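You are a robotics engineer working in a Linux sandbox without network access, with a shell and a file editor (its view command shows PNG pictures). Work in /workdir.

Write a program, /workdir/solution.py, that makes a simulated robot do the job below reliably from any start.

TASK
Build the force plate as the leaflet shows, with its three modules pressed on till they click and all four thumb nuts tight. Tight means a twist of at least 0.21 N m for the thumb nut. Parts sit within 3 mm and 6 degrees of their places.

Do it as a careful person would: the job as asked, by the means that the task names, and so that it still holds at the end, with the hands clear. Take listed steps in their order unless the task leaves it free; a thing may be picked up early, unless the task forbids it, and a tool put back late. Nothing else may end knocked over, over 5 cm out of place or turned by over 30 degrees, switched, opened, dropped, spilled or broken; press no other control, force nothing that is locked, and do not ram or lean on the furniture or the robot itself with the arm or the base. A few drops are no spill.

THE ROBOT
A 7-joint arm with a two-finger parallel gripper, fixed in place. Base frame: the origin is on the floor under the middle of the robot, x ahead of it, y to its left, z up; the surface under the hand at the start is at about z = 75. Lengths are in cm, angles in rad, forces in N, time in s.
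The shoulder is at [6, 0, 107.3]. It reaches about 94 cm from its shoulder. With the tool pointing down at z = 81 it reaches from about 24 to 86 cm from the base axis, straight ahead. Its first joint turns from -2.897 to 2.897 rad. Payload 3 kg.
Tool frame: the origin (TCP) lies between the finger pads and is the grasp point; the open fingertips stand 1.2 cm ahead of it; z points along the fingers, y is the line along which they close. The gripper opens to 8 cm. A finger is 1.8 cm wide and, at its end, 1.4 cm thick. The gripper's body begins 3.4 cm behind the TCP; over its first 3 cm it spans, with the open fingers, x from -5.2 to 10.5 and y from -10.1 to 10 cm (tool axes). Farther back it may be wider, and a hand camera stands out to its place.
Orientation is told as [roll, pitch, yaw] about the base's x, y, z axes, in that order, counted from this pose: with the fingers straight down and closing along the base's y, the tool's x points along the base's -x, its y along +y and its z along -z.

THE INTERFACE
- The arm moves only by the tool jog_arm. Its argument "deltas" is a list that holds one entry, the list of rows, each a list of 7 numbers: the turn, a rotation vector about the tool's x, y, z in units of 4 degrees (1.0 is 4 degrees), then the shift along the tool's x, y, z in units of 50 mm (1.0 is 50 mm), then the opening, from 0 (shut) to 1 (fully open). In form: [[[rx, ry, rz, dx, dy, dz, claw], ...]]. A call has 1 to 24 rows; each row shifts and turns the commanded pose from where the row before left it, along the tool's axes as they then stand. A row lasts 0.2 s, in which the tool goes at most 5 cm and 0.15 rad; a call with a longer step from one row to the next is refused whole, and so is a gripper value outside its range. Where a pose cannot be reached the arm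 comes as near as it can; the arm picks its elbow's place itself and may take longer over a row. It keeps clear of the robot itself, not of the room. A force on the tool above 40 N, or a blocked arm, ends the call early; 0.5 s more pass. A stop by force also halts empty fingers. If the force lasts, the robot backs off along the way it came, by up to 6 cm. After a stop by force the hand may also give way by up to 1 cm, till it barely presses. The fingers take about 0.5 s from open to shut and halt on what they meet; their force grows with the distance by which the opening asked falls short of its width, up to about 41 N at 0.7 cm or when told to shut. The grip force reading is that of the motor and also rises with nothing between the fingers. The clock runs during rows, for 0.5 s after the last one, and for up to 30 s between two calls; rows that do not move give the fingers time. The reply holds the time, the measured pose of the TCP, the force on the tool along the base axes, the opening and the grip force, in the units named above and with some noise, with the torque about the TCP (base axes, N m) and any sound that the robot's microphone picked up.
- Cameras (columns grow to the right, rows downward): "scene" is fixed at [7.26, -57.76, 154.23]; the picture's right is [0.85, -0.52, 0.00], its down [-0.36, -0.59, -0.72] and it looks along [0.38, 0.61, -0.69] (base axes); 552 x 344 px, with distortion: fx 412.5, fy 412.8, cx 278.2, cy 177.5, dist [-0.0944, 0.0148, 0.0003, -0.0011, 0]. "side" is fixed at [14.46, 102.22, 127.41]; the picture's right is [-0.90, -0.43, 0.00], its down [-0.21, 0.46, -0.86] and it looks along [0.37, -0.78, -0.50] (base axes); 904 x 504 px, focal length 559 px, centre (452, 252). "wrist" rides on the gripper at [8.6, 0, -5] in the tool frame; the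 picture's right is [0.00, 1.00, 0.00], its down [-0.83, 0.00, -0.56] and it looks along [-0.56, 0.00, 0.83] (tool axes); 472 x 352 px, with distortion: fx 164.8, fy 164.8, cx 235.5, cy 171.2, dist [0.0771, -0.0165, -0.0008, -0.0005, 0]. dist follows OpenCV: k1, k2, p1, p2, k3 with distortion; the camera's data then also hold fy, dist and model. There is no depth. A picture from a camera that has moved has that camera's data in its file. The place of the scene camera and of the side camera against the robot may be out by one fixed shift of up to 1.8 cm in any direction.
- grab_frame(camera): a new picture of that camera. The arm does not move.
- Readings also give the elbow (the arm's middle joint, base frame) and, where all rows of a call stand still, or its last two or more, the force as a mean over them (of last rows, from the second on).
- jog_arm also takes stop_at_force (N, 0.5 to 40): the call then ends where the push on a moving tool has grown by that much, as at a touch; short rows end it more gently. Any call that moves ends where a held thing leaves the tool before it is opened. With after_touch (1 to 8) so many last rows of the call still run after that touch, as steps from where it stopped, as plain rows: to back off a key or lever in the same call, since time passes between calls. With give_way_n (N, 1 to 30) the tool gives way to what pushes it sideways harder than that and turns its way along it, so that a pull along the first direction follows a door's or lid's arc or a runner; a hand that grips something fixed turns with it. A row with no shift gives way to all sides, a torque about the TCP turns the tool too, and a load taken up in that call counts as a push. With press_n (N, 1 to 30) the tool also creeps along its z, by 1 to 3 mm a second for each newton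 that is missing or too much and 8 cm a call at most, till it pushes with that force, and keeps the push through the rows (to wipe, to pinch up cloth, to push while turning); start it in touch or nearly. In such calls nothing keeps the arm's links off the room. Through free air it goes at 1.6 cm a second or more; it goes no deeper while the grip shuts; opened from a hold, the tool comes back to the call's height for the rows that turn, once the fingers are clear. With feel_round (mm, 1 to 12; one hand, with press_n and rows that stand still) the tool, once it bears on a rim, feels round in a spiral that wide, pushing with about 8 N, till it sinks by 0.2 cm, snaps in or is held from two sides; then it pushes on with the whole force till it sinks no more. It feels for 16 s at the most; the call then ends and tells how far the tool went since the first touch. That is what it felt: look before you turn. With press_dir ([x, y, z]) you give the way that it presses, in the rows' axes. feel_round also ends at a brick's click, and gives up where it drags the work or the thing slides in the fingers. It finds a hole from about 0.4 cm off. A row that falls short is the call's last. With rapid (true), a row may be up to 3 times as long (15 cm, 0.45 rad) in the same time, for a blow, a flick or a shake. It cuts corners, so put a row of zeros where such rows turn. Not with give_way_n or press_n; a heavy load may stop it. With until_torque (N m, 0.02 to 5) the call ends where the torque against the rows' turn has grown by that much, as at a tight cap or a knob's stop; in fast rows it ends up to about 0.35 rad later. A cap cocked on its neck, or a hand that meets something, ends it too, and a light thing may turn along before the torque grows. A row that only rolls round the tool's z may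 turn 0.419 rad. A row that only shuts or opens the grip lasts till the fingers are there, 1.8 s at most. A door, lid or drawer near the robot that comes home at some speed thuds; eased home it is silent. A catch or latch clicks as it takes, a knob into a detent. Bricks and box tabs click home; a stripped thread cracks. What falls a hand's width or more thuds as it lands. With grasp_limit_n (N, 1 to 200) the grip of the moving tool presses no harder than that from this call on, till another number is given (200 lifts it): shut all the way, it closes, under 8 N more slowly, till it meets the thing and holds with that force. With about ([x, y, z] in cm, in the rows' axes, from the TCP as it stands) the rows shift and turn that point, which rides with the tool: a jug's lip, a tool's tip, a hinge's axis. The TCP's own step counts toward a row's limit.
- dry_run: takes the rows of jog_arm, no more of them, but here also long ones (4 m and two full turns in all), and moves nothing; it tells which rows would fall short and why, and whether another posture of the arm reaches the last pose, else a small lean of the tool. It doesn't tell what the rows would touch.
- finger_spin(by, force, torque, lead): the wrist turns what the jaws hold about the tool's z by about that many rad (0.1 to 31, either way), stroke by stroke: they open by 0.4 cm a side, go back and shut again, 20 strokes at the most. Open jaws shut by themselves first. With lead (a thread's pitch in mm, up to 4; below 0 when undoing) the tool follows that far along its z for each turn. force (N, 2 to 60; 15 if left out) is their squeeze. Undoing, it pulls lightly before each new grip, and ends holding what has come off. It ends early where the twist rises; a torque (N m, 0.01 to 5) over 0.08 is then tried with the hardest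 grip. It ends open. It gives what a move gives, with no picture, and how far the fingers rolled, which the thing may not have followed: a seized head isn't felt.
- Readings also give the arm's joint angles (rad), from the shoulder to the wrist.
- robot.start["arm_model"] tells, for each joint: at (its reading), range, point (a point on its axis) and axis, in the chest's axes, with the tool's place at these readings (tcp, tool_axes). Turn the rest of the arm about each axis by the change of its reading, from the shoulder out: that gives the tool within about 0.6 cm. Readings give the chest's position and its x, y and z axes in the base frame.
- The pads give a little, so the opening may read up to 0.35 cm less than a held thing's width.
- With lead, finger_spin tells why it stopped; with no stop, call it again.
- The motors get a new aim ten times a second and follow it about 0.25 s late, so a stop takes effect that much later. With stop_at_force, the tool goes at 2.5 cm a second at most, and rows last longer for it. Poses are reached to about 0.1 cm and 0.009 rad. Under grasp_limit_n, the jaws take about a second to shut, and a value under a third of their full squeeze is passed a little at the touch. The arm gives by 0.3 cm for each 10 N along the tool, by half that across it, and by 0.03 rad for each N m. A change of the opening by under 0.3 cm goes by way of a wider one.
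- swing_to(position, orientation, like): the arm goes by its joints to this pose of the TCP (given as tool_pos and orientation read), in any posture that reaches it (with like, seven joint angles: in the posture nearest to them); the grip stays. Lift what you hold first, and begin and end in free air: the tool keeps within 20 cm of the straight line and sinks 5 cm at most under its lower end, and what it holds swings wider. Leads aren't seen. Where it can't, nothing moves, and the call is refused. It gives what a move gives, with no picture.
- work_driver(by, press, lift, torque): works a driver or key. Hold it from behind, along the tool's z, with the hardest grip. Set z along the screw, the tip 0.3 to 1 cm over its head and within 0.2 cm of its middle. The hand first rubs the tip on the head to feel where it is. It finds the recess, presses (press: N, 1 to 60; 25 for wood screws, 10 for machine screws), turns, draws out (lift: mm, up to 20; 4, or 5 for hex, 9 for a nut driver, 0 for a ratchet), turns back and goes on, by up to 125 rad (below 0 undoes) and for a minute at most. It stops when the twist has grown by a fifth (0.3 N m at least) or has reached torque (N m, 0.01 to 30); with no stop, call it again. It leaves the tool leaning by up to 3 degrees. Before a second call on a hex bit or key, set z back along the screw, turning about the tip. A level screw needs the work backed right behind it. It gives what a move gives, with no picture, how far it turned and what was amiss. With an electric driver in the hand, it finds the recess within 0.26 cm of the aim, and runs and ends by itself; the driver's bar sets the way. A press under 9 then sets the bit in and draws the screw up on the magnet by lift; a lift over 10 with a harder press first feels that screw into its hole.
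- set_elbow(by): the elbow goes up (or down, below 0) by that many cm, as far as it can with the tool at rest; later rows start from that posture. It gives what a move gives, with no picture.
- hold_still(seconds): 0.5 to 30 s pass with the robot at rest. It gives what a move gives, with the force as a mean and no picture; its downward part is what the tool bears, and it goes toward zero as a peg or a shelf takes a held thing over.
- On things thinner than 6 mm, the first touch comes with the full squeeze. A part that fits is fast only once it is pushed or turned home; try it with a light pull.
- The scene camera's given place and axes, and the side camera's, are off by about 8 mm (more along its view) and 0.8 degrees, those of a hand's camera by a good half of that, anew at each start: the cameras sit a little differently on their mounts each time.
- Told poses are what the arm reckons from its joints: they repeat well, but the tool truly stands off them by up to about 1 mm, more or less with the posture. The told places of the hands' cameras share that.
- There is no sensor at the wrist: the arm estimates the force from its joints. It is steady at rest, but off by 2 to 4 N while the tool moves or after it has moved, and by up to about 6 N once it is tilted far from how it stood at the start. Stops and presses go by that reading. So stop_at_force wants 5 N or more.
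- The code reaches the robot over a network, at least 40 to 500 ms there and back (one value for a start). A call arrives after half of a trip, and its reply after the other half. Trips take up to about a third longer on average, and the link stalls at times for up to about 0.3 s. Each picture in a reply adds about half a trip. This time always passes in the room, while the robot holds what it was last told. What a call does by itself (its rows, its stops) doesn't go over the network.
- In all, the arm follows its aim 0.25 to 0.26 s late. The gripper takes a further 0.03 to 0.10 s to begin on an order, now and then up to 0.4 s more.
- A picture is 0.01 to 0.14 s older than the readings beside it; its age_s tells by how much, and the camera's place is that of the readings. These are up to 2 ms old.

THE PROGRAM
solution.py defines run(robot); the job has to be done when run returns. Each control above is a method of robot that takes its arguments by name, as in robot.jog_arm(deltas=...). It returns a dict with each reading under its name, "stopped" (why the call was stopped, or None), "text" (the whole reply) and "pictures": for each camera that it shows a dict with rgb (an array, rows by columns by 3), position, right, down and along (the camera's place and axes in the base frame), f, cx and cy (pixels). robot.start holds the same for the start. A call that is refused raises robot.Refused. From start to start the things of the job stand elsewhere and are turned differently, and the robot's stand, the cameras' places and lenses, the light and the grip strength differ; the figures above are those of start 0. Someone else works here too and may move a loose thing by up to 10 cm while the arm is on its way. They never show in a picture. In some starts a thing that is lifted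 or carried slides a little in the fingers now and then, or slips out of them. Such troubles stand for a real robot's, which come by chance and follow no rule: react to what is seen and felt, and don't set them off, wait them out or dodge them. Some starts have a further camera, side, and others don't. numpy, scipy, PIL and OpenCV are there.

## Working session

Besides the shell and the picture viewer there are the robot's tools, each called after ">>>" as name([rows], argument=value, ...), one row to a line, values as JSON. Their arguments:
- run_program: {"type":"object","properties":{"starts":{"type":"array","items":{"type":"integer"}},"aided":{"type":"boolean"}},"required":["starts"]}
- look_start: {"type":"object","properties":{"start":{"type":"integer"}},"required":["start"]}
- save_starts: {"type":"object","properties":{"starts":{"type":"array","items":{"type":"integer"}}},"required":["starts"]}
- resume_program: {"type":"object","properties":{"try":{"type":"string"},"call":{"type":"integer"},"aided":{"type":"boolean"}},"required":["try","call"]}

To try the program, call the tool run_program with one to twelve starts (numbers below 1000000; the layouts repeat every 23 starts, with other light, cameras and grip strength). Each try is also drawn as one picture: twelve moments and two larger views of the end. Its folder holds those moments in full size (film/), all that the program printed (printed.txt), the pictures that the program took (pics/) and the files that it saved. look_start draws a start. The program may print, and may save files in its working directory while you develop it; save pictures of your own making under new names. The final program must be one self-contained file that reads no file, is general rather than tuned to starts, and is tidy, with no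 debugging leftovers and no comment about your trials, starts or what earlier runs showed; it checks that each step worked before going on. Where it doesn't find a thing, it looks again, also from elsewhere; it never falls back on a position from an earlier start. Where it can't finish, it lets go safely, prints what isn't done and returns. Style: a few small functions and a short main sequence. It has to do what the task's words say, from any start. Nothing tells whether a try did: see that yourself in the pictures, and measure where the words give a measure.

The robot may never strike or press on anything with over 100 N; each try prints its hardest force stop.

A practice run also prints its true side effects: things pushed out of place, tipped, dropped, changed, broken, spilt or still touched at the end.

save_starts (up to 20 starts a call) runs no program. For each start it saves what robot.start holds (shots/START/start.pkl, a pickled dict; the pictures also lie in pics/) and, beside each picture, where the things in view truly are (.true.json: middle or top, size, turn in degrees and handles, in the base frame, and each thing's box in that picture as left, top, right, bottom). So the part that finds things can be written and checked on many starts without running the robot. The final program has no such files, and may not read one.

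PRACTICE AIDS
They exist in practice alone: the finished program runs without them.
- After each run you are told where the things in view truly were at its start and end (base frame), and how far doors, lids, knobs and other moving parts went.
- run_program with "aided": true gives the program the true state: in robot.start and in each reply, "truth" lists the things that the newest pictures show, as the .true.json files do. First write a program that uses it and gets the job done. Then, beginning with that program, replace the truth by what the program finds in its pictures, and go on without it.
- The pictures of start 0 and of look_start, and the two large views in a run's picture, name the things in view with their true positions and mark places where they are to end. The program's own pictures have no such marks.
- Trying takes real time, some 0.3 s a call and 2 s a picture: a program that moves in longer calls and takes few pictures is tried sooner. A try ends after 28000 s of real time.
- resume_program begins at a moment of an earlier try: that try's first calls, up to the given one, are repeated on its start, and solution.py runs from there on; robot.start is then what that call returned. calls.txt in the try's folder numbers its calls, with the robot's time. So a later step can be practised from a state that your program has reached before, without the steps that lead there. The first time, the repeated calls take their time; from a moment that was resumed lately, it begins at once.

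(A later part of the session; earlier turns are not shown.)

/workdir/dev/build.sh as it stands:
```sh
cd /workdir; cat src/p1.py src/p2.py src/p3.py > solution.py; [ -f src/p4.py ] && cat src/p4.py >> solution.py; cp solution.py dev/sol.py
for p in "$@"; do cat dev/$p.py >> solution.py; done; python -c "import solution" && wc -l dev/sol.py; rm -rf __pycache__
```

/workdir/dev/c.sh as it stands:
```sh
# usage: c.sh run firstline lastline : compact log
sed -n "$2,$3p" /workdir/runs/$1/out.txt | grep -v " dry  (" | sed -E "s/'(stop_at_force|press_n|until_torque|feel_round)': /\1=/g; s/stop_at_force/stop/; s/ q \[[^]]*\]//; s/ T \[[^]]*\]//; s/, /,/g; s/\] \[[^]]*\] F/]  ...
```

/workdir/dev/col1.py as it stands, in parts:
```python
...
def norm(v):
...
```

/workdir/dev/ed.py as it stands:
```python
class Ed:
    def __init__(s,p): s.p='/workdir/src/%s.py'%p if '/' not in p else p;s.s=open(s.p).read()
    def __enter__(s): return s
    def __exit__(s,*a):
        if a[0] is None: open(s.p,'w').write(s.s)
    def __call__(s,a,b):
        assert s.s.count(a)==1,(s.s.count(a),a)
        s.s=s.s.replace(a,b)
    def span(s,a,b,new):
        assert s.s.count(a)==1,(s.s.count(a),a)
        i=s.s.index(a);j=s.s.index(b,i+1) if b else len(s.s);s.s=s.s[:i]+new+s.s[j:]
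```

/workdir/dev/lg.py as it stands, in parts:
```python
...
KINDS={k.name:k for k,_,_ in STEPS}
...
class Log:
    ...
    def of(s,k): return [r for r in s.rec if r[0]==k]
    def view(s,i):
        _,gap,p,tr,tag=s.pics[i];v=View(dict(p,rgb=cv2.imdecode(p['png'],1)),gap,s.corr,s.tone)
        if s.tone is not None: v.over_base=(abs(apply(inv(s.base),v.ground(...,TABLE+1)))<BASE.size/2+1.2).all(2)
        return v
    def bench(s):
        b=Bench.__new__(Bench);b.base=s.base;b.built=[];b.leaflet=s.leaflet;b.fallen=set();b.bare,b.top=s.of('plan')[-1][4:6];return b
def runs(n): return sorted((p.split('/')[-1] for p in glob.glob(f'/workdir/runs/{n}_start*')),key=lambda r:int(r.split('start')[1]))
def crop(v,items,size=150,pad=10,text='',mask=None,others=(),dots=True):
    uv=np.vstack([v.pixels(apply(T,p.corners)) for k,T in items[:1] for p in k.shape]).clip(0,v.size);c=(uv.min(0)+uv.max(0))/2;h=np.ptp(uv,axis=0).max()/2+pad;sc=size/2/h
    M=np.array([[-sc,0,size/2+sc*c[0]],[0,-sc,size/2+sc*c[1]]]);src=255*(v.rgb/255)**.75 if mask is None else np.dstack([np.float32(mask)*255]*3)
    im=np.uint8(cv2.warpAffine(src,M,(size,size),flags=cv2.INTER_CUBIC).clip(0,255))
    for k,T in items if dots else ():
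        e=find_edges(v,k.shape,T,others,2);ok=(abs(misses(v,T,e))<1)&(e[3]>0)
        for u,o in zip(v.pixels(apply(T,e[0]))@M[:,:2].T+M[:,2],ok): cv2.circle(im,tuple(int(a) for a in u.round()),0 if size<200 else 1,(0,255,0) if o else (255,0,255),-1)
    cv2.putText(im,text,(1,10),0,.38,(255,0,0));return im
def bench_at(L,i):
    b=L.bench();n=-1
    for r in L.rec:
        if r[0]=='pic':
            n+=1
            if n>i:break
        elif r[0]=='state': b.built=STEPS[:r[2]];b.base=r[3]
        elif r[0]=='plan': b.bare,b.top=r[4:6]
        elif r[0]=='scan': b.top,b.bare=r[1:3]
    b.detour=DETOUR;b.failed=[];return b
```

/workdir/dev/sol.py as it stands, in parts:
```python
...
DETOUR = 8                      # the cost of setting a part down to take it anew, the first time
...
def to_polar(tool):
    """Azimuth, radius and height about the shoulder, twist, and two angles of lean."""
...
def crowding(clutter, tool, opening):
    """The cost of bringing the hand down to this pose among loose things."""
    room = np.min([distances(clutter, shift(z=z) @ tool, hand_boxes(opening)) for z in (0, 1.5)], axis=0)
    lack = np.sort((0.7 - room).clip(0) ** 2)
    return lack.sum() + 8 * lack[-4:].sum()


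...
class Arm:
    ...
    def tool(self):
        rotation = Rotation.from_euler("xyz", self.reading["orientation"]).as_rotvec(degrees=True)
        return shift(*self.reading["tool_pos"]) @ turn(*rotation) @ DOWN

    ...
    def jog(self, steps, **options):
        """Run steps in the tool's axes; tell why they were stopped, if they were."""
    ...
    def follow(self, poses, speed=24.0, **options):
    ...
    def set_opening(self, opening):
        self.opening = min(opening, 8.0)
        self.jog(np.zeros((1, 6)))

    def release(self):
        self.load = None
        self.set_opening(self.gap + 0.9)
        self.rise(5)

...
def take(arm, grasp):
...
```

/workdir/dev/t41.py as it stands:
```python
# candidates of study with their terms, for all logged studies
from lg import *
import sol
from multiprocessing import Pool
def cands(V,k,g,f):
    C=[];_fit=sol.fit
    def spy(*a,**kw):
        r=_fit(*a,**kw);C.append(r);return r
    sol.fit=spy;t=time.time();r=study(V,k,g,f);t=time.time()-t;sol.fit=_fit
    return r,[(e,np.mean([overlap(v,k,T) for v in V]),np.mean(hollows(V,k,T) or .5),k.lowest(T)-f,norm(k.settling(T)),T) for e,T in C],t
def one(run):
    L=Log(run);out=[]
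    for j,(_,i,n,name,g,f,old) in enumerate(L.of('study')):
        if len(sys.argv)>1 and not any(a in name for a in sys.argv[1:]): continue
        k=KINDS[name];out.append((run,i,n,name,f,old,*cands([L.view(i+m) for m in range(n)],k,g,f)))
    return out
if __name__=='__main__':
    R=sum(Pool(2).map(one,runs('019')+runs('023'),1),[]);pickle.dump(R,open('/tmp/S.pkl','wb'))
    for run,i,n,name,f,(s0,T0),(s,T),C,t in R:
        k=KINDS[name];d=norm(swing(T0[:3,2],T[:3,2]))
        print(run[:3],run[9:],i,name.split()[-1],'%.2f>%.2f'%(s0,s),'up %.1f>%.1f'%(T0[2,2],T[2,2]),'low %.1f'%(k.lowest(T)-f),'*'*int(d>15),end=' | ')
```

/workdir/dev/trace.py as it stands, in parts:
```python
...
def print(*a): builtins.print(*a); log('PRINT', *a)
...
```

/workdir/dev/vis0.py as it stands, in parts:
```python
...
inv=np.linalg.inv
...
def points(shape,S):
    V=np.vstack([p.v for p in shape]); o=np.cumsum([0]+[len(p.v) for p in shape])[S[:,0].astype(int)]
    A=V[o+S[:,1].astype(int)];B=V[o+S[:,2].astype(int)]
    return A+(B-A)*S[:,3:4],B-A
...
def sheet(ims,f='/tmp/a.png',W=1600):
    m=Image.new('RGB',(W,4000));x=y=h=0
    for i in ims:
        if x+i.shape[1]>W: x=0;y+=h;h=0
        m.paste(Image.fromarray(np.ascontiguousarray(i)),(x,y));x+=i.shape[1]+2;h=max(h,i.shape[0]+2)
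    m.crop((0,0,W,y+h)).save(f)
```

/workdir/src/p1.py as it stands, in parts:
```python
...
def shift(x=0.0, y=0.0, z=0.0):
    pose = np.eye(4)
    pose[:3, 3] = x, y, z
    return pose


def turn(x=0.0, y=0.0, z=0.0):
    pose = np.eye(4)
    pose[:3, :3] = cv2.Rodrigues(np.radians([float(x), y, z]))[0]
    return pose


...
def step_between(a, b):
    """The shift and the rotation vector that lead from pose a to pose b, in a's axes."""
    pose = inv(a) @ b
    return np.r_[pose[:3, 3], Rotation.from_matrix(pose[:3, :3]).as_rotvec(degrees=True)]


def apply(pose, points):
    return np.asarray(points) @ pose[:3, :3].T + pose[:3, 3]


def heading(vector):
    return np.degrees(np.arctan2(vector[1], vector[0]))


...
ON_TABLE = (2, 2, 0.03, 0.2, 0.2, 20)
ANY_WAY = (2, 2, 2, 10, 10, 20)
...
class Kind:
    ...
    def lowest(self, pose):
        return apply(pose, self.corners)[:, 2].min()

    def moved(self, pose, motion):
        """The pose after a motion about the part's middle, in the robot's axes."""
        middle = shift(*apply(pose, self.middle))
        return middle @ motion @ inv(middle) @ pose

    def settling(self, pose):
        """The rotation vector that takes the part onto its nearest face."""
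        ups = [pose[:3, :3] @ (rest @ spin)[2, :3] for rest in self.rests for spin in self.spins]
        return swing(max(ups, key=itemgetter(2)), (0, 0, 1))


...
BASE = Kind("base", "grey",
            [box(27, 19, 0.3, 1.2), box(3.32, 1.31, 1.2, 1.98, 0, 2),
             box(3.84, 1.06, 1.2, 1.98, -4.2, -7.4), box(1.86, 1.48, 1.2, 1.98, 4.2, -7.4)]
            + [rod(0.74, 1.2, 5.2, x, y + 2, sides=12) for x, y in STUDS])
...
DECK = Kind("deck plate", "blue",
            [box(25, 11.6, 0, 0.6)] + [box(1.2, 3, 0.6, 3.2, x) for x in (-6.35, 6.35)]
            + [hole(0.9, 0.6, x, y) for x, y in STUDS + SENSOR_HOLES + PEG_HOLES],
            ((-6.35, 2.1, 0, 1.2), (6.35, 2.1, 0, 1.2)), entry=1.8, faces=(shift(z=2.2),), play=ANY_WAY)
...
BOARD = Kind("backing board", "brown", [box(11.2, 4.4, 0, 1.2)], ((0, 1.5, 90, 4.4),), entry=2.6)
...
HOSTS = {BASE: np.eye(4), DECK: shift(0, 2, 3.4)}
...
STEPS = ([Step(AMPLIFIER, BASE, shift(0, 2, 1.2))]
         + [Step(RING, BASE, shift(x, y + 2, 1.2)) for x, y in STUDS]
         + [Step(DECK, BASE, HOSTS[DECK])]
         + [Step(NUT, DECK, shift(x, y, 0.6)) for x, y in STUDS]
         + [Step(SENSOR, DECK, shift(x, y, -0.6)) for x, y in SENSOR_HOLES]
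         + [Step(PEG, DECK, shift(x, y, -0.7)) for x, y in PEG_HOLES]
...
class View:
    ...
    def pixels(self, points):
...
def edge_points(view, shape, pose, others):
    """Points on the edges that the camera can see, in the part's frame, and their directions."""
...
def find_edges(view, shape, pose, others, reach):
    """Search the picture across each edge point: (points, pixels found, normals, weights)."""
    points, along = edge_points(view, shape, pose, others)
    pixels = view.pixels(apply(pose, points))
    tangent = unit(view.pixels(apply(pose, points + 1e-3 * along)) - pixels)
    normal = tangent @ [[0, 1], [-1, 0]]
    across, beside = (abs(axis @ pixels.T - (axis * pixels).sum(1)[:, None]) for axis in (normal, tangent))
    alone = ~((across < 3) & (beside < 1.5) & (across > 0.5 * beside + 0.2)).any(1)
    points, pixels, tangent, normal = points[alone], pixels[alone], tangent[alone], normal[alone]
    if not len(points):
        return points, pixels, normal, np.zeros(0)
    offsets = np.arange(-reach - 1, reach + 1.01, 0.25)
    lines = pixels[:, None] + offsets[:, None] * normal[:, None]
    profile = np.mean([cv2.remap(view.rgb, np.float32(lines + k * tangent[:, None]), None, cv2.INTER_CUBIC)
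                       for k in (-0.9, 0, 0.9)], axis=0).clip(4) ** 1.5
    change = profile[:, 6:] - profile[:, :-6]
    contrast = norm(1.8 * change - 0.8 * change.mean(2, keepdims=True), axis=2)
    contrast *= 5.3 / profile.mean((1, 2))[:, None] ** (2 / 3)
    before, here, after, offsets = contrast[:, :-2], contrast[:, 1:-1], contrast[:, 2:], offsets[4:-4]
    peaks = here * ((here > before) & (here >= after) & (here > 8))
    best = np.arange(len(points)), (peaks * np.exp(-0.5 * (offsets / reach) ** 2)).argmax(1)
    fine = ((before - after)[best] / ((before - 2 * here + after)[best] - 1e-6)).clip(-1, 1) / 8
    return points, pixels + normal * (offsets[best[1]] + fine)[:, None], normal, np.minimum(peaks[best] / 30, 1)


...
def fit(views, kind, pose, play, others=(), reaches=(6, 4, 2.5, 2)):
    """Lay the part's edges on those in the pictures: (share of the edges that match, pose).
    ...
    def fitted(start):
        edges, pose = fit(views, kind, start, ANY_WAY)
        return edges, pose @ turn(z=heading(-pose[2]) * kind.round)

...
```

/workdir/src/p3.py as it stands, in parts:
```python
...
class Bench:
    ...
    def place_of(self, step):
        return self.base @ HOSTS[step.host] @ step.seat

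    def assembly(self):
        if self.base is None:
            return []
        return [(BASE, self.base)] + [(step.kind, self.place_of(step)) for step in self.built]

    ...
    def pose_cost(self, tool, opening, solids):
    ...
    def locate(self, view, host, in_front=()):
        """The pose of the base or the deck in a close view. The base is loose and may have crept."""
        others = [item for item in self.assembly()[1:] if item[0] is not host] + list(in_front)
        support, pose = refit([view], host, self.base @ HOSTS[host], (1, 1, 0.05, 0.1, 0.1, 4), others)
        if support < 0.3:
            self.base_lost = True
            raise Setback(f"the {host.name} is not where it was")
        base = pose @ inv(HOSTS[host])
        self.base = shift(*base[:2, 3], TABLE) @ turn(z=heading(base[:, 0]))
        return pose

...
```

View /tmp/a.png

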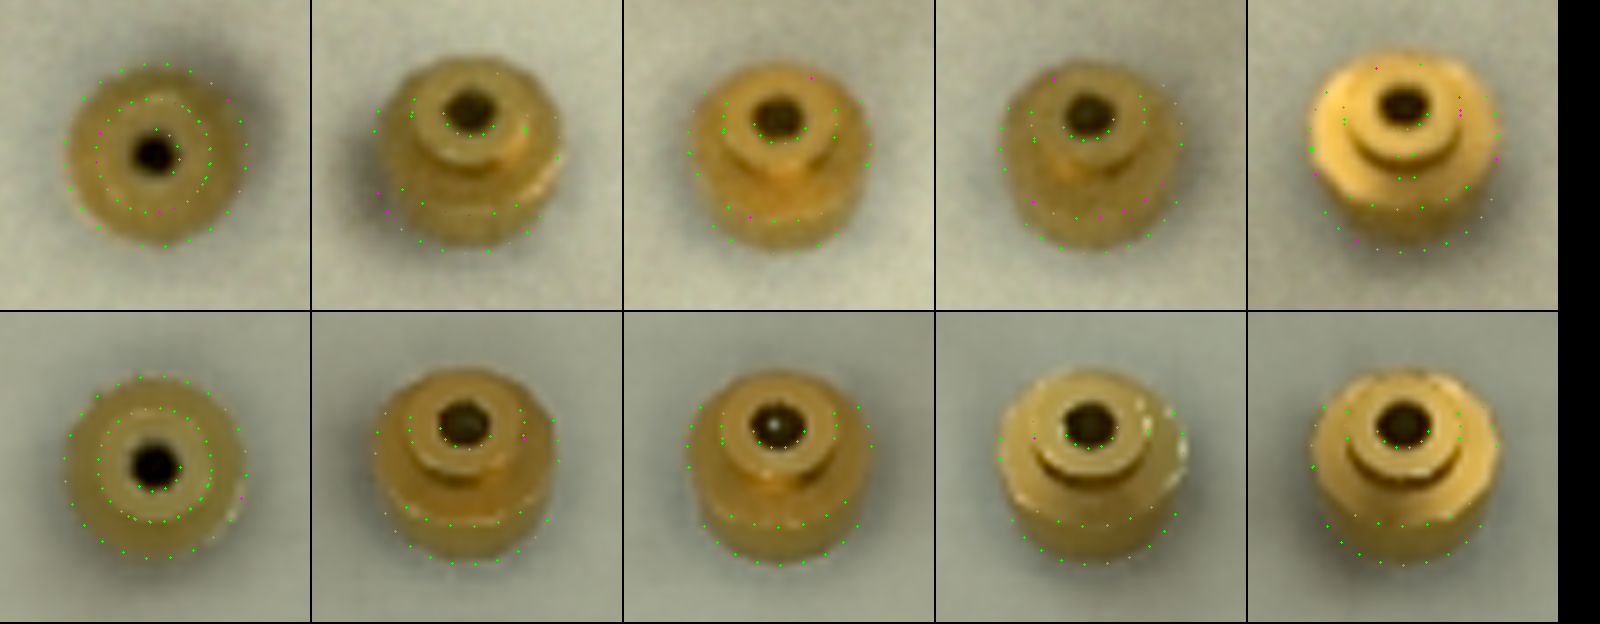

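```bash
cd /workdir/dev; cat > /tmp/e.py <<'E'
from ed import Ed
with Ed('p1') as e:
    e.span('''    def fitted(start):''','''    centre, middle =''','''    def fitted(pose, play=ANY_WAY):
        edges, pose = fit(views, kind, pose, play)
        return edges, pose @ turn(z=heading(-pose[2]) * kind.round)

    def at_rest(pose):
        pose = kind.moved(pose, turn(*kind.settling(pose)))
        return fitted(shift(z=floor - kind.lowest(pose)) @ pose, ON_TABLE)

''')
E
PYTHONPATH=. python /tmp/e.py; bash build.sh trace skip; (OMP_NUM_THREADS=1 python t41.py > /tmp/o.txt; tr '|' '\n' < /tmp/o.txt | grep '\*' | grep -v "73 .* nut"); cat t33.py t12.py
```

```text
1489 dev/sol.py
from lg import *
for run,name,i in (('019_start50','vibration sensor',11),('016_start40','vibration sensor',11)):
    L=Log(run);b=L.bench();b.built=STEPS[:i];k=KINDS[name]
    for rec in [r for r in L.of('plan') if r[2]==name and abs(r[3][2,2])<.5][:6]:
        b.bare,b.top=rec[4:6];b.detour=8;t=time.time();o=plan(b,k,L.view(rec[1]),rec[3],b.place_of(STEPS[i]))
        g,d=o[0];rp=[] if d else resting_poses(b,g,b.free_spot(),b.solids())
        print(run,len(o),d,round(g.cost,1),to_polar(g.tool).round(0),'ang %.0f'%norm(swing(g.held[:3,2],(0,0,-1))),[(round(c),round(heading(p[:,2])-heading(p[:3,3]-SHOULDER))) for c,p in rp[:1]],'%.1fs'%(time.time()-t))
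from lg import *
from multiprocessing import Pool
def one(run):
    L=Log(run);b=L.bench();todo=list(STEPS);out=[];tt=0
    for _,i,name,T,b.bare,b.top in L.of('plan'):
        while todo[0][0].name!=name: todo.pop(0)
        k,h,s=st=todo.pop(0);t=time.time();v=L.view(i);r=plan(b,k,v,T,b.place_of(st));t=time.time()-t;tt+=t
        if not r: out.append(f'{run} {name} NONE {t:.1f}')
        elif r[0][0].cost>6 or not r[0][1] or t>6: g=r[0][0];out.append('%s/%d %s n%d c%.1f %s open %.1f held %s %s %.1fs'%(run[9:],i,name,len(r),g.cost,to_polar(g.tool).round(0).tolist(),g.opening,g.held[:3,3].round(1),'STAGE'*(not r[0][1]),t))
        b.built.append(st)
    return out+['%s total %.0fs'%(run,tt)]
if __name__=='__main__': print('\n'.join(sum(Pool(2).map(one,runs('013')+['012_start6']),[])))multiprocessing.pool.RemoteTraceback: 
"""
Traceback (most recent call last):
  File "/workdir/dev/t41.py", line 15, in one
    k=KINDS[name];out.append((run,i,n,name,f,old,*cands([L.view(i+m) for m in range(n)],k,g,f)))
                                                  ~~~~~^^^^^^^^^^^^^^^^^^^^^^^^^^^^^^^^^^^^^^^
  File "/workdir/dev/t41.py", line 9, in cands
    sol.fit=spy;t=time.time();r=study(V,k,g,f);t=time.time()-t;sol.fit=_fit
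                                ~~~~~^^^^^^^^^
  File "/workdir/dev/sol.py", line 554, in study
    edges, pose = max(map(fitted, [*starts, *map(at_rest, starts[-8:])]), key=lambda item: likelihood(*item))
                  ~~~^^^^^^^^^^^^^^^^^^^^^^^^^^^^^^^^^^^^^^^^^^^^^^^^^^^^^^^^^^^^^^^^^^^^^^^^^^^^^^^^^^^^^^^^
  File "/workdir/dev/sol.py", line 541, in fitted
    edges, pose = fit(views, kind, pose, play)
                  ~~~^^^^^^^^^^^^^^^^^^^^^^^^^
  File "/workdir/dev/t41.py", line 8, in spy
    r=_fit(*a,**kw);C.append(r);return r
  File "/workdir/dev/sol.py", line 471, in fit
    pivot = shift(*apply(pose, kind.middle))
                   ~~~~~^^^^^^^^^^^^^^^^^^^
  File "/workdir/dev/sol.py", line 48, in apply
    return np.asarray(points) @ pose[:3, :3].T + pose[:3, 3]
                                ~~~~^^^^^^^^
TypeError: tuple indices must be integers or slices, not tuple
"""

The above exception was the direct cause of the following exception:

Traceback (most recent call last):
  File "/workdir/dev/t41.py", line 18, in <module>
    R=sum(Pool(2).map(one,runs('019')+runs('023'),1),[]);pickle.dump(R,open('/tmp/S.pkl','wb'))
          ~~~~~~~~~~~^^^^^^^^^^^^^^^^^^^^^^^^^^^^^^^
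TypeError: tuple indices must be integers or slices, not tuple
```

```bash
cd /workdir/dev; cat > /tmp/e.py <<'E'
from ed import Ed
with Ed('p1') as e:
    e("max(map(fitted, [*starts, *map(at_rest, starts[-8:])]), key=","max([*map(fitted, starts), *map(at_rest, starts[-8:])], key=")
with Ed('p2') as e:
    e.span('''    point = apply(pose, (0, 0, kind.grips[0][1]) if''','''def grasps''','''    lines = []
    for axis, sign in product((1, 2) if kind.round else (0, 1, 2), (1, -1)):
        point, width = kind.bounds[0][0], np.ptp(kind.corners[:, axis])
        if kind.slender and axis == 1:
            point, width = (0, 0, kind.grips[0][1]), kind.grips[0][3]
        if abs(pose[2, axis]) < 0.6 and width < 6:
            lines.append((3 * kind.round * (axis == 2), apply(pose, point), sign * pose[:3, axis], width))
    return lines


''')
    e('''def surface(shape, pose):''','''def droop(tool):
    """The cost of a lean that may bring the end of the forearm down on the work."""
    return 1.5 * max(norm(to_polar(tool)[4:] - (0, 10)) - 48, 0)


def surface(shape, pose):''')
    e('''        self.jog(np.zeros((1, 6)))
''','''        return self.jog(np.zeros((1, 6)))
''')
with Ed('p3') as e:
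    e('''        self.detour = DETOUR
''','''        self.detour = DETOUR
        self.tried = []             # where the tool has already taken the part of this step
''')
    e('''        options.append((bench.pose_cost(tool, opening, solids) + crowding(clutter, tool, opening) + unwound,
                        goal @ spin))
''','''        cost = bench.pose_cost(tool, opening, solids) + crowding(clutter, tool, opening)
        options.append((cost + droop(tool) + unwound, goal @ spin))
''')
    e("options.append((cost + bench.detour + 0.3","options.append((cost + droop(tool) + bench.detour + 0.3")
    e('''        grasp.cost += bench.pose_cost(grasp.tool, grasp.opening, solids)
''','''        openings = np.arange(grasp.opening, grasp.width, -2.6)
        grasp.cost += max(bench.pose_cost(grasp.tool, opening, solids) for opening in openings)
        grasp.cost += 5 * sum(norm((grasp.tool - tool) * (2, 2, 2, 1)) < 1.5 for tool in bench.tried)
''')
    e('''        grasp.cost += crowding(clutter, grasp.tool, grasp.opening)
''','''        grasp.cost += max(crowding(clutter, grasp.tool, opening) for opening in openings)
''')
with Ed('p4') as e:
    e('''    arm.set_opening(0)
    if not -0.4 < arm.gap - grasp.width < 0.8:
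        arm.release()
''','''    if arm.set_opening(0) or not -0.4 < arm.gap - grasp.width < 0.8:
        arm.set_opening(grasp.opening)
        arm.follow([grasp.tool, shift(z=4.5) @ grasp.tool], speed=6)
''')
    e("    arm, kind, bench.detour = bench.arm, step.kind, DETOUR\n","    arm, kind = bench.arm, step.kind\n    bench.detour, bench.tried = DETOUR, []\n")
    e("                take(arm, grasp)\n","                bench.tried.append(grasp.tool)\n                take(arm, grasp)\n")
E
PYTHONPATH=. python /tmp/e.py; sed -i 's/b.failed=\[\]/b.tried=[]/; s/b.fallen=set();/b.fallen=set();b.tried=[];b.detour=8;/' lg.py; bash build.sh trace skip; (OMP_NUM_THREADS=1 python t41.py > /tmp/o.txt; tr '|' '\n' < /tmp/o.txt | grep '\*' | grep -v "73 .* nut"); for r in 62 70; do n=$(grep -n "PRESS_HOME" ../runs/023_start$r/out.txt | tail -1 | cut -d: -f1); bash c.sh 023_start$r $((n-16)) $((n+10)); done
```

```text
1504 dev/sol.py
 019 21 171 peg 0.11>0.07 up 0.3>-0.0 low -0.0 * 
 019 21 218 peg 0.05>0.05 up -0.0>1.0 low 0.0 * 
 019 21 225 peg 0.14>0.08 up -0.0>-0.0 low -0.0 * 
 019 49 121 peg 0.13>0.14 up -0.0>0.0 low -0.1 * 
 023 63 49 ring 0.59>0.67 up -1.0>1.0 low -0.0 * 
 023 72 48 nut 0.63>0.69 up 1.0>-1.0 low 0.1 * 
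 023 72 122 peg 0.19>0.12 up 0.0>1.0 low 0.1 * 
 023 72 145 peg 0.15>0.16 up 0.0>0.0 low 0.0 * 
 023 72 166 peg 0.18>0.19 up -0.5>-0.0 low 0.0 * 
 023 72 216 peg 0.18>0.10 up 0.2>0.0 low 0.1 * 
HELD battery module sup 0.8 0.8 move [0.0,-0.0,0.0] [-0.0,0.0,-0.0]
HOST base [0.73] [-0.01,0.08,-0.01,-0.0,-0.03,-0.47]
 #667 3 [42.59,28.84,79.63] F [1.0,-0.5,-0.1] g 5.16 42.4 
 #668 5 {stop=7} [42.59,28.87,79.09] F [0.8,0.9,0.8] g 5.16 42.0 @ 5: FORCE 
 short 0.71
 #669 4 {press_n=9} [42.58,29.03,78.85] F [3.3,5.8,7.1] g 5.16 41.4 
 #670 1 [42.56,29.03,79.01] F [1.4,6.5,0.9] g 5.16 41.7 
 #671 4 {press_n=10,feel_round=4} [42.59,29.06,78.38] F [2.0,2.3,-0.3] g 5.16 42.2 @ 4: SANK {'went': [0.01,0.01,-0.4]} 
 #672 4 {press_n=20} [42.59,29.06,78.38] F [-2.2,-2.4,18.7] g 5.16 42.2 
 #673 1 [42.59,29.06,78.38] F [0.2,1.2,3.7] g 5.16 41.8 
WORKED battery module -0.00 [-0.21,-0.04,-0.02,0.08,1.13,0.05]
 #674 1 [42.58,29.07,78.38] F [1.6,2.2,1.3] g 6.06 0.1 
 #675 3 [42.55,28.98,83.19] F [0.7,1.8,-0.5] g 6.06 0.1 
P105 
HOST base [0.81] [-0.02,-0.05,-0.02,0.0,-0.02,0.03]
PROUD battery module [0.86,0.96]
PRESS_HOME 18 battery module t 1135.6 real 1871 call 676
 #678 6 [42.53,28.72,82.26] F [0.5,0.5,0.5] g 0.0 32.3 
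 #679 4 {stop=7} [42.54,28.74,80.73] F [2.8,1.3,1.6] g 0.0 32.7 @ 4: FORCE 
 short 0.33
 #680 4 {press_n=28} [42.55,28.42,80.41] F [-7.4,-16.0,27.6] g 0.0 32.4 {'heard': 'snap'} 
 #681 1 [42.58,28.65,80.42] F [0.8,0.8,3.5] g 0.0 0.1 @ 1: the force on the tool passed its limit at 40 N (the readings are from after the stop) 
 #682 3 [42.54,28.59,85.35] F [1.5,1.3,0.7] g 0.0 0.0 
 #683 1 [42.56,28.59,85.37] F [1.3,0.1,0.3] g 7.96 0.0 
P106 
HOST base [0.65] [0.16,-0.22,-0.0,-0.0,0.01,-1.32]
HELD battery module sup 0.78 0.78 move [0.0,-0.0,0.0] [0.0,-0.0,-0.0]
HOST base [0.7] [0.06,-0.03,-0.01,0.0,0.01,-0.43]
 #902 3 [33.28,43.71,79.57] F [0.5,1.5,0.0] g 5.17 44.1 
 #903 4 {stop=7} [33.29,43.75,79.2] F [0.1,0.8,2.2] g 5.17 43.9 @ 3: FORCE 
 short 0.72
 #904 4 {press_n=9} [33.31,43.79,79.17] F [0.2,-1.2,6.7] g 5.17 43.6 
 #905 1 [33.33,43.74,79.19] F [0.8,1.2,3.3] g 5.17 43.8 
 #906 4 {press_n=10,feel_round=4} [33.52,43.91,78.66] F [1.5,1.8,0.7] g 5.17 43.7 @ 4: SANK {'went': [0.19,0.14,-0.51]} 
 #907 4 {press_n=20} [33.48,43.9,78.46] F [-3.9,-3.8,19.1] g 5.17 43.6 
 #908 1 [33.48,43.9,78.46] F [-1.1,1.0,4.7] g 5.17 43.2 
WORKED battery module -0.02 [-0.29,-0.03,-0.01,0.4,0.06,0.08]
 #909 1 [33.48,43.9,78.46] F [0.9,0.9,1.1] g 6.04 0.1 
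 #910 3 [33.58,43.89,83.35] F [0.8,0.7,-2.3] g 6.04 0.0 
P168 
HOST base [0.7] [0.03,0.06,-0.02,0.0,0.01,-0.1]
PROUD battery module 0.01 [0.86,0.96]
PRESS_HOME 18 battery module t 1448.3 real 2230 call 911
 #913 7 [33.32,43.7,82.26] F [0.8,1.3,-0.6] g 0.0 34.5 
 #914 4 {stop=7} [33.25,43.69,80.66] F [0.4,1.4,0.3] g 0.0 34.3 @ 4: FORCE 
 short 0.26
 #915 4 {press_n=28} [33.08,43.57,80.42] F [-7.1,-13.9,26.8] g 0.0 34.1 {'heard': 'snap'} 
 #916 1 [33.24,43.63,80.44] F [0.1,1.2,0.1] g 0.0 0.0 @ 1: the force on the tool passed its limit at 40 N (the readings are from after the stop) 
 #917 3 [33.19,43.66,85.4] F [0.5,0.8,-2.0] g 0.0 0.1 
 #918 1 [33.21,43.68,85.43] F [0.6,0.5,-1.1] g 8.02 0.0 
P169 
HOST base [0.76] [-0.05,-0.02,-0.03,0.0,0.0,0.06]
```

```bash
cd /workdir/dev; for r in 51 52; do a=$(grep -n "^MOUNT 16" ../runs/023_start$r/out.txt | cut -d: -f1); b=$(grep -n "^MOUNT 18" ../runs/023_start$r/out.txt | cut -d: -f1); bash c.sh 023_start$r $a $b | awk '/PUT_IN/{f=1} /MOUNT/{f=0} f' | grep -v "^P[0-9]"; done; for r in ../runs/023_start*; do echo $r; awk '/^MOUNT 16/{f=1} /^MOUNT 18/{f=0} f' $r/out.txt | grep -E "HOST|WORKED|feel_round" | sed -E 's/.*feel_round.*/FEEL/; s/deck plate|backing board|pine test piece//; s/, /,/g' | sed -E 's/HOST +\[[^]]*\] \[([^,]*,[^,]*),[^,]*,[^,]*,[^,]*,([^]]*)\]/H(\1,\2)/; s/WORKED +([^ ]*) \[([^,]*,[^,]*).*/W\1(\2)/' | tr '\n' ' '; echo; done
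```

```text
PUT_IN 16 backing board t 1115.0 real 1742 call 686
 #688 14 [52.08,50.73,85.73] F [1.7,0.6,-1.2] g 4.3 31.8 
HELD backing board sup 0.96 0.96 move [-0.0,0.0,0.0] [0.0,-0.0,0.0]
HOST deck plate [0.68] [-0.03,0.03,0.12,0.03,-0.02,-0.13]
 #690 2 [51.94,50.72,83.65] F [1.8,1.0,-0.7] g 4.3 32.2 
 #691 10 {stop=7} [51.99,50.82,82.1] F [1.9,0.4,1.4] g 4.3 31.9 @ 8: FORCE 
 short 1.41
 #692 4 {press_n=9} [52.0,50.85,81.75] F [0.4,0.5,6.6] g 4.3 32.1 
 #693 1 [52.02,50.84,81.8] F [1.3,1.5,4.3] g 4.3 32.2 
 #694 4 {press_n=10,feel_round=4} [51.89,51.05,80.41] F [0.4,1.7,2.1] g 4.3 31.9 @ 4: SANK {'went': [-0.15,0.23,-1.35]} 
WORKED backing board -0.28 [-0.3,-0.15,0.28,-0.33,-8.49,-0.16]
 #695 1 [51.89,51.06,80.39] F [0.7,1.6,1.0] g 5.22 0.1 
 #696 3 [51.89,51.09,85.31] F [0.3,1.7,2.0] g 5.22 0.1 
HOST deck plate [0.69] [-0.15,-0.05,-0.01,-0.02,0.04,0.18]
 #699 15 [48.04,47.63,86.88] F [1.7,1.6,-0.5] g 8.0 0.1 
HOST deck plate [0.8] [-0.16,0.06,-0.02,-0.02,0.0,0.03]
PROUD backing board -0.04 [0.96,0.75]
PUT_IN 17 pine test piece t 1156.7 real 1812 call 709
 #711 12 [51.8,50.86,88.5] F [2.1,0.9,-0.7] g 4.46 32.1 
HELD pine test piece sup 0.86 0.89 move [-0.0,0.0,-0.0] [-0.0,-0.0,-0.0]
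HOST deck plate [0.92] [0.0,-0.04,-0.01,-0.01,0.0,-0.05]
 #713 3 [51.75,50.88,86.42] F [2.2,0.9,0.6] g 4.46 32.5 
 #714 6 {stop=7} [51.74,50.96,85.32] F [1.2,0.7,1.8] g 4.46 32.3 @ 6: FORCE 
 short 0.67
 #715 4 {press_n=9} [51.82,51.03,85.32] F [0.9,0.4,8.4] g 4.46 32.0 
 #716 1 [51.83,50.95,85.31] F [1.2,1.7,3.3] g 4.46 32.1 
 #717 4 {press_n=10,feel_round=4} [52.23,50.92,85.1] F [1.2,1.5,1.0] g 4.42 30.4 @ 4: SANK {'went': [0.39,-0.04,-0.19]} 
WORKED pine test piece 0.45 [0.33,-0.33,-0.45,0.29,-0.5,-1.01]
 #718 2 [52.24,50.92,88.58] F [3.2,0.6,-1.3] g 4.42 30.5 
HELD pine test piece sup 0.88 0.88 move [0.0,0.0,-0.0] [0.0,0.0,0.0]
HOST deck plate [0.85] [-0.01,-0.03,-0.0,-0.0,-0.0,0.09]
 #720 3 [51.75,50.93,86.47] F [2.1,1.2,-1.1] g 4.42 30.4 
 #721 7 {stop=7} [51.77,50.95,85.26] F [1.2,0.7,0.8] g 4.42 29.9 @ 7: FORCE 
 short 0.60
 #722 4 {press_n=9} [51.79,50.97,85.24] F [1.3,-0.6,6.8] g 4.42 29.9 
 #723 1 [51.81,51.0,85.26] F [1.4,0.7,5.2] g 4.42 29.6 
 #724 4 {press_n=10,feel_round=4} [51.91,50.99,84.48] F [-0.3,1.5,1.4] g 4.38 28.7 @ 4: SANK {'went': [0.08,-0.03,-0.76]} 
WORKED pine test piece -0.18 [0.07,-0.18,0.18,0.18,1.5,-0.35]
 #725 1 [51.92,51.03,84.44] F [0.9,0.5,1.0] g 5.28 0.2 
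 #726 3 [51.9,50.99,89.44] F [1.5,0.1,-0.4] g 5.28 0.1 
HOST deck plate [0.94] [-0.02,0.01,0.0,-0.0,-0.0,-0.09]
PROUD pine test piece -0.15 [0.95,0.54]
PUT_IN 16 backing board t 1040.6 real 1710 call 655
 #657 24 [39.57,47.97,85.78] F [-2.7,0.7,-1.9] g 4.29 42.2 
HELD backing board sup 0.95 0.95 move [0.0,0.0,0.0] [-0.0,-0.0,-0.0]
HOST deck plate [0.79] [-0.01,0.11,0.03,0.0,0.01,-0.26]
 #659 3 [39.62,48.07,83.71] F [-1.9,-0.6,-0.1] g 4.29 42.5 
 #660 11 {stop=7} [39.68,48.11,80.65] F [-0.3,-0.5,1.7] g 4.29 41.9 
 short -0.01
WORKED backing board -0.01 [0.01,-0.03,0.01,0.13,0.11,0.07]
 #661 1 [39.68,48.12,80.66] F [-0.1,-0.9,2.1] g 5.19 0.1 
 #662 3 [39.69,48.11,85.69] F [-1.4,-0.6,-0.4] g 5.19 0.1 
HOST deck plate [0.82] [-0.03,-0.0,0.06,0.01,0.01,0.13]
PROUD backing board -0.05 [0.94,0.93]
PUT_IN 17 pine test piece t 1067.3 real 1751 call 672
 #674 12 [39.64,48.09,87.24] F [-2.1,-2.8,0.1] g 4.38 41.7 
HELD pine test piece sup 0.92 0.92 move [-0.0,0.0,0.0] [-0.0,0.0,0.0]
HOST deck plate [0.94] [0.04,-0.03,-0.01,-0.01,0.0,0.04]
 #676 3 [39.67,48.07,85.13] F [-1.9,-1.5,-0.5] g 4.38 41.9 
 #677 6 {stop=7} [39.67,48.03,83.39] F [-1.2,-2.3,0.2] g 4.38 42.1 
 short 0.03
WORKED pine test piece 0.03 [0.02,-0.0,-0.03,-0.22,0.07,-0.11]
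 #678 1 [39.67,48.03,83.35] F [-1.2,-2.8,1.1] g 5.28 0.0 
 #679 3 [39.63,48.03,88.33] F [-1.6,-2.6,-1.9] g 5.28 0.0 
HOST deck plate [0.98] [-0.02,-0.03,-0.0,-0.0,-0.01,0.08]
PROUD pine test piece -0.15 [0.74,0.62]
../runs/023_start51
H(-0.03,0.03,-0.13) FEEL W-0.28(-0.3,-0.15) H(-0.15,-0.05,0.18) H(-0.16,0.06,0.03) H(0.0,-0.04,-0.05) FEEL W0.45(0.33,-0.33) H(-0.01,-0.03,0.09) FEEL W-0.18(0.07,-0.18) H(-0.02,0.01,-0.09) 
../runs/023_start52
H(-0.01,0.11,-0.26) W-0.01(0.01,-0.03) H(-0.03,-0.0,0.13) H(0.04,-0.03,0.04) W0.03(0.02,-0.0) H(-0.02,-0.03,0.08) 
../runs/023_start53
H(0.06,0.05,0.06) W0.02(-0.03,-0.02) H(-0.02,-0.01,0.0) H(-0.07,0.01,-0.11) W-0.04(0.04,0.01) H(-0.04,-0.0,0.1) 
../runs/023_start54
H(0.07,-0.09,0.01) FEEL W-0.13(-0.13,0.02) H(-0.13,0.13,-0.04) H(0.1,-0.06,0.03) W-0.01(-0.03,-0.03) H(-0.09,-0.01,-0.0) 
../runs/023_start58
H(0.0,0.01,0.06) W0.02(0.08,0.05) H(0.03,-0.01,-0.03) H(-0.01,0.01,0.0) W0.00(-0.03,-0.05) H(-0.02,-0.01,-0.03) 
../runs/023_start61
H(-0.03,0.05,-0.12) W-0.02(0.03,0.11) H(0.01,-0.02,0.05) H(0.01,-0.03,-0.01) W-0.01(-0.03,-0.02) H(-0.01,-0.0,-0.03) 
../runs/023_start62
H(0.08,-0.06,0.21) W0.03(-0.05,-0.02) H(-0.01,0.01,-0.27) H(-0.01,-0.05,-0.06) W0.00(-0.0,0.06) H(-0.0,0.01,0.1) 
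../runs/023_start63
H(-0.15,0.14,-1.26) FEEL W1.13(-0.04,-0.0) H(-0.03,-0.05,0.36) FEEL W-0.20(0.21,0.1) H(0.01,-0.12,0.92) H(-0.02,-0.03,0.06) W0.12(-0.01,-0.04) H(-0.04,0.02,-0.03) 
../runs/023_start65
H(0.09,0.14,-0.52) W0.00(-0.02,-0.05) H(-0.08,-0.06,0.56) H(-0.07,0.02,0.17) W0.01(0.03,0.04) H(0.1,-0.04,-0.24) 
../runs/023_start70
H(-0.03,0.0,0.05) W0.02(-0.03,-0.0) H(0.0,0.01,-0.04) H(-0.01,-0.04,0.26) W-0.07(-0.01,-0.01) H(-0.01,0.03,-0.27) 
../runs/023_start72
H(-0.06,0.19,-1.22) FEEL W-0.12(0.15,-0.04) H(0.02,-0.18,1.37) H(-0.01,0.01,-0.09) W-0.02(0.07,0.05) H(-0.01,-0.04,0.03) 
../runs/023_start73
H(0.08,0.16,-1.12) FEEL W1.00(-0.25,-0.19) H(-0.06,0.08,-0.58) FEEL W-0.17(-0.04,0.22) H(-0.03,-0.21,1.83) H(0.1,-0.02,-0.28) FEEL W-0.23(-0.28,0.01) H(-0.09,0.11,-0.51) 
```

```bash
cd /workdir/dev; cat > x.py <<'E'
from lg import *
ims=[]
for run in ('023_start72','023_start73','023_start52'):
    L=Log(run);h=[r for r in L.of('host') if r[4]==16][0];v=L.view(h[1]);hd=[r for r in L.of('held') if r[1]==h[1]][0];b=bench_at(L,h[1])
    others=[i for i in b.assembly()[1:] if i[0] is not DECK]+[(BOARD,v.tool@hd[4])]
    ims.append(crop(v,[(DECK,h[3])],size=530,pad=5,others=others))
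sheet(ims)
E
rm -f /tmp/a.png; python x.py
```

```text
(no output)
```

View /tmp/a.png

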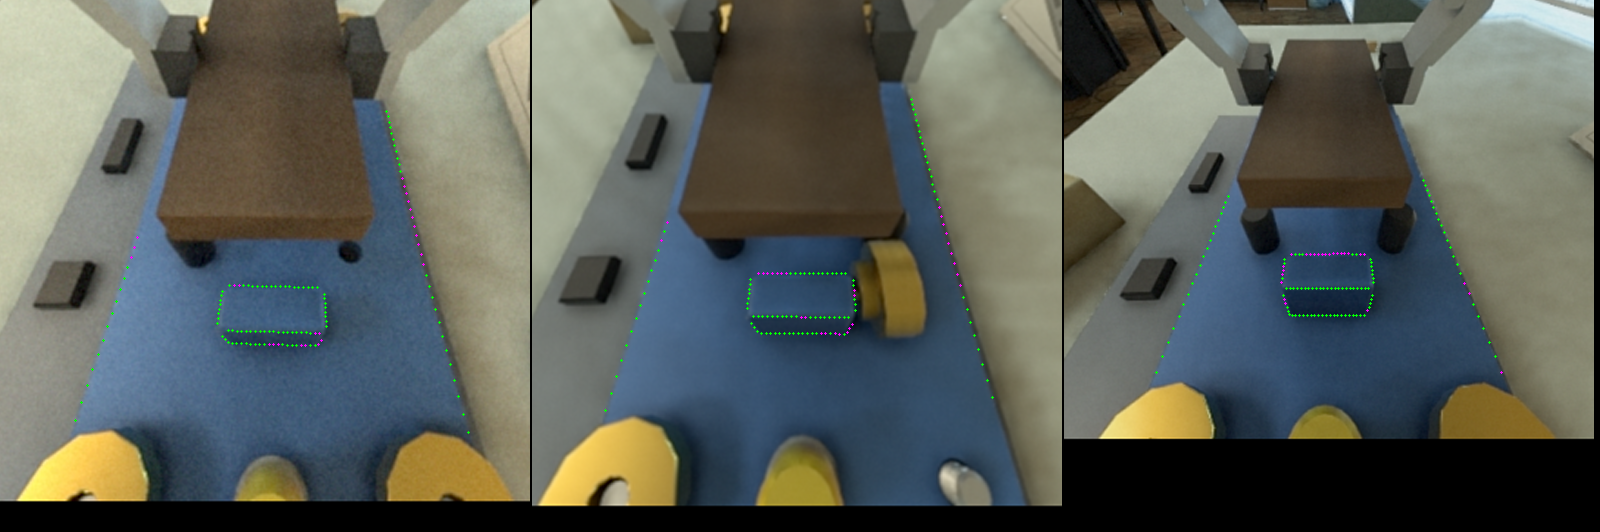

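```bash
cd /workdir/dev; cat > /tmp/e.py <<'E'
from ed import Ed
with Ed('p1') as e:
    e('''    """Search the picture across each edge point: (points, pixels found, normals, weights)."""
''','''    """Search across each edge point that has no other edge beside it: (points, pixels found, normals, weights)."""
    def clear_of(rivals, room):
        across, beside = (abs(axis @ rivals.T - (axis * pixels).sum(1)[:, None]) for axis in (normal, tangent))
        return ~((across < room) & (beside < room / 2) & (across > 0.5 * beside + 0.2)).any(1)

''')
    e.span('''    across, beside = (abs(axis @ pixels.T''','''    points, pixels, tangent, normal = points[alone]''','''    alone = clear_of(pixels, 3)
    for kind, place in (item for item in others if item[0] in HOSTS):
        alone &= clear_of(view.pixels(apply(place, edge_points(view, kind.shape[:1], place, ())[0])), reach + 2)
''')
with Ed('p3') as e:
    e("self.assembly()[1:] if item[0] is not host","self.assembly() if item[0] is not host")
E
PYTHONPATH=. python /tmp/e.py; bash build.sh trace skip; cat > t42.py <<'E'
from lg import *
from multiprocessing import Pool
def one(run):
    L=Log(run);out=[];H={r[1]:r for r in L.of('held')};b=L.bench();prev=None
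    for _,i,name,T,n in L.of('host'):
        host=DECK if 'deck' in name else BASE;b.built=STEPS[:n];v=L.view(i)
        front=[(KINDS[H[i][2]],v.tool@H[i][4])] if i in H else [(STEPS[n].kind,b.place_of(STEPS[n]))]
        b0=b.base
        try: N=b.locate(v,host,front)
        except Setback: b.base=T@inv(HOSTS[host]);print('lost',run,i);continue
        o=T@inv(HOSTS[host])
        if prev is not None: out.append((run,i,n,step_between(prev,o)[[0,1,5]],step_between(b0,b.base)[[0,1,5]]))
        prev=o
    return out
if __name__=='__main__':
    R=sum(Pool(2).map(one,runs('023'),1),[])
    for k in KINDS.values():
        A=np.abs([[r[3],r[4]] for r in R if STEPS[r[2]].kind is k]);print(k.name,len(A),*[np.percentile(A[:,j],[50,90],axis=0).round(2).tolist() for j in (0,1)])
E
OMP_NUM_THREADS=1 python t42.py
```

```text
1509 dev/sol.py
amplifier module 13 [[0.01, 0.01, 0.02], [0.04, 0.04, 0.04]] [[0.01, 0.01, 0.02], [0.04, 0.04, 0.04]]
load ring 100 [[0.03, 0.02, 0.05], [0.08, 0.07, 0.16]] [[0.03, 0.02, 0.05], [0.08, 0.07, 0.16]]
deck plate 24 [[0.04, 0.03, 0.04], [0.13, 0.07, 0.16]] [[0.05, 0.03, 0.06], [0.12, 0.07, 0.17]]
thumb nut 150 [[0.04, 0.04, 0.13], [0.09, 0.1, 0.31]] [[0.03, 0.03, 0.13], [0.09, 0.09, 0.33]]
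vibration sensor 49 [[0.03, 0.02, 0.07], [0.08, 0.07, 0.24]] [[0.03, 0.02, 0.08], [0.08, 0.06, 0.23]]
fence peg 95 [[0.02, 0.01, 0.06], [0.07, 0.04, 0.18]] [[0.02, 0.02, 0.05], [0.06, 0.05, 0.2]]
backing board 27 [[0.04, 0.06, 0.18], [0.14, 0.17, 1.24]] [[0.04, 0.02, 0.07], [0.08, 0.06, 0.18]]
pine test piece 25 [[0.02, 0.03, 0.08], [0.09, 0.05, 0.27]] [[0.02, 0.02, 0.06], [0.09, 0.04, 0.23]]
battery module 31 [[0.02, 0.03, 0.1], [0.08, 0.06, 0.41]] [[0.02, 0.04, 0.1], [0.08, 0.06, 0.41]]
radio module 25 [[0.02, 0.02, 0.07], [0.12, 0.05, 0.2]] [[0.02, 0.02, 0.08], [0.12, 0.05, 0.19]]
```

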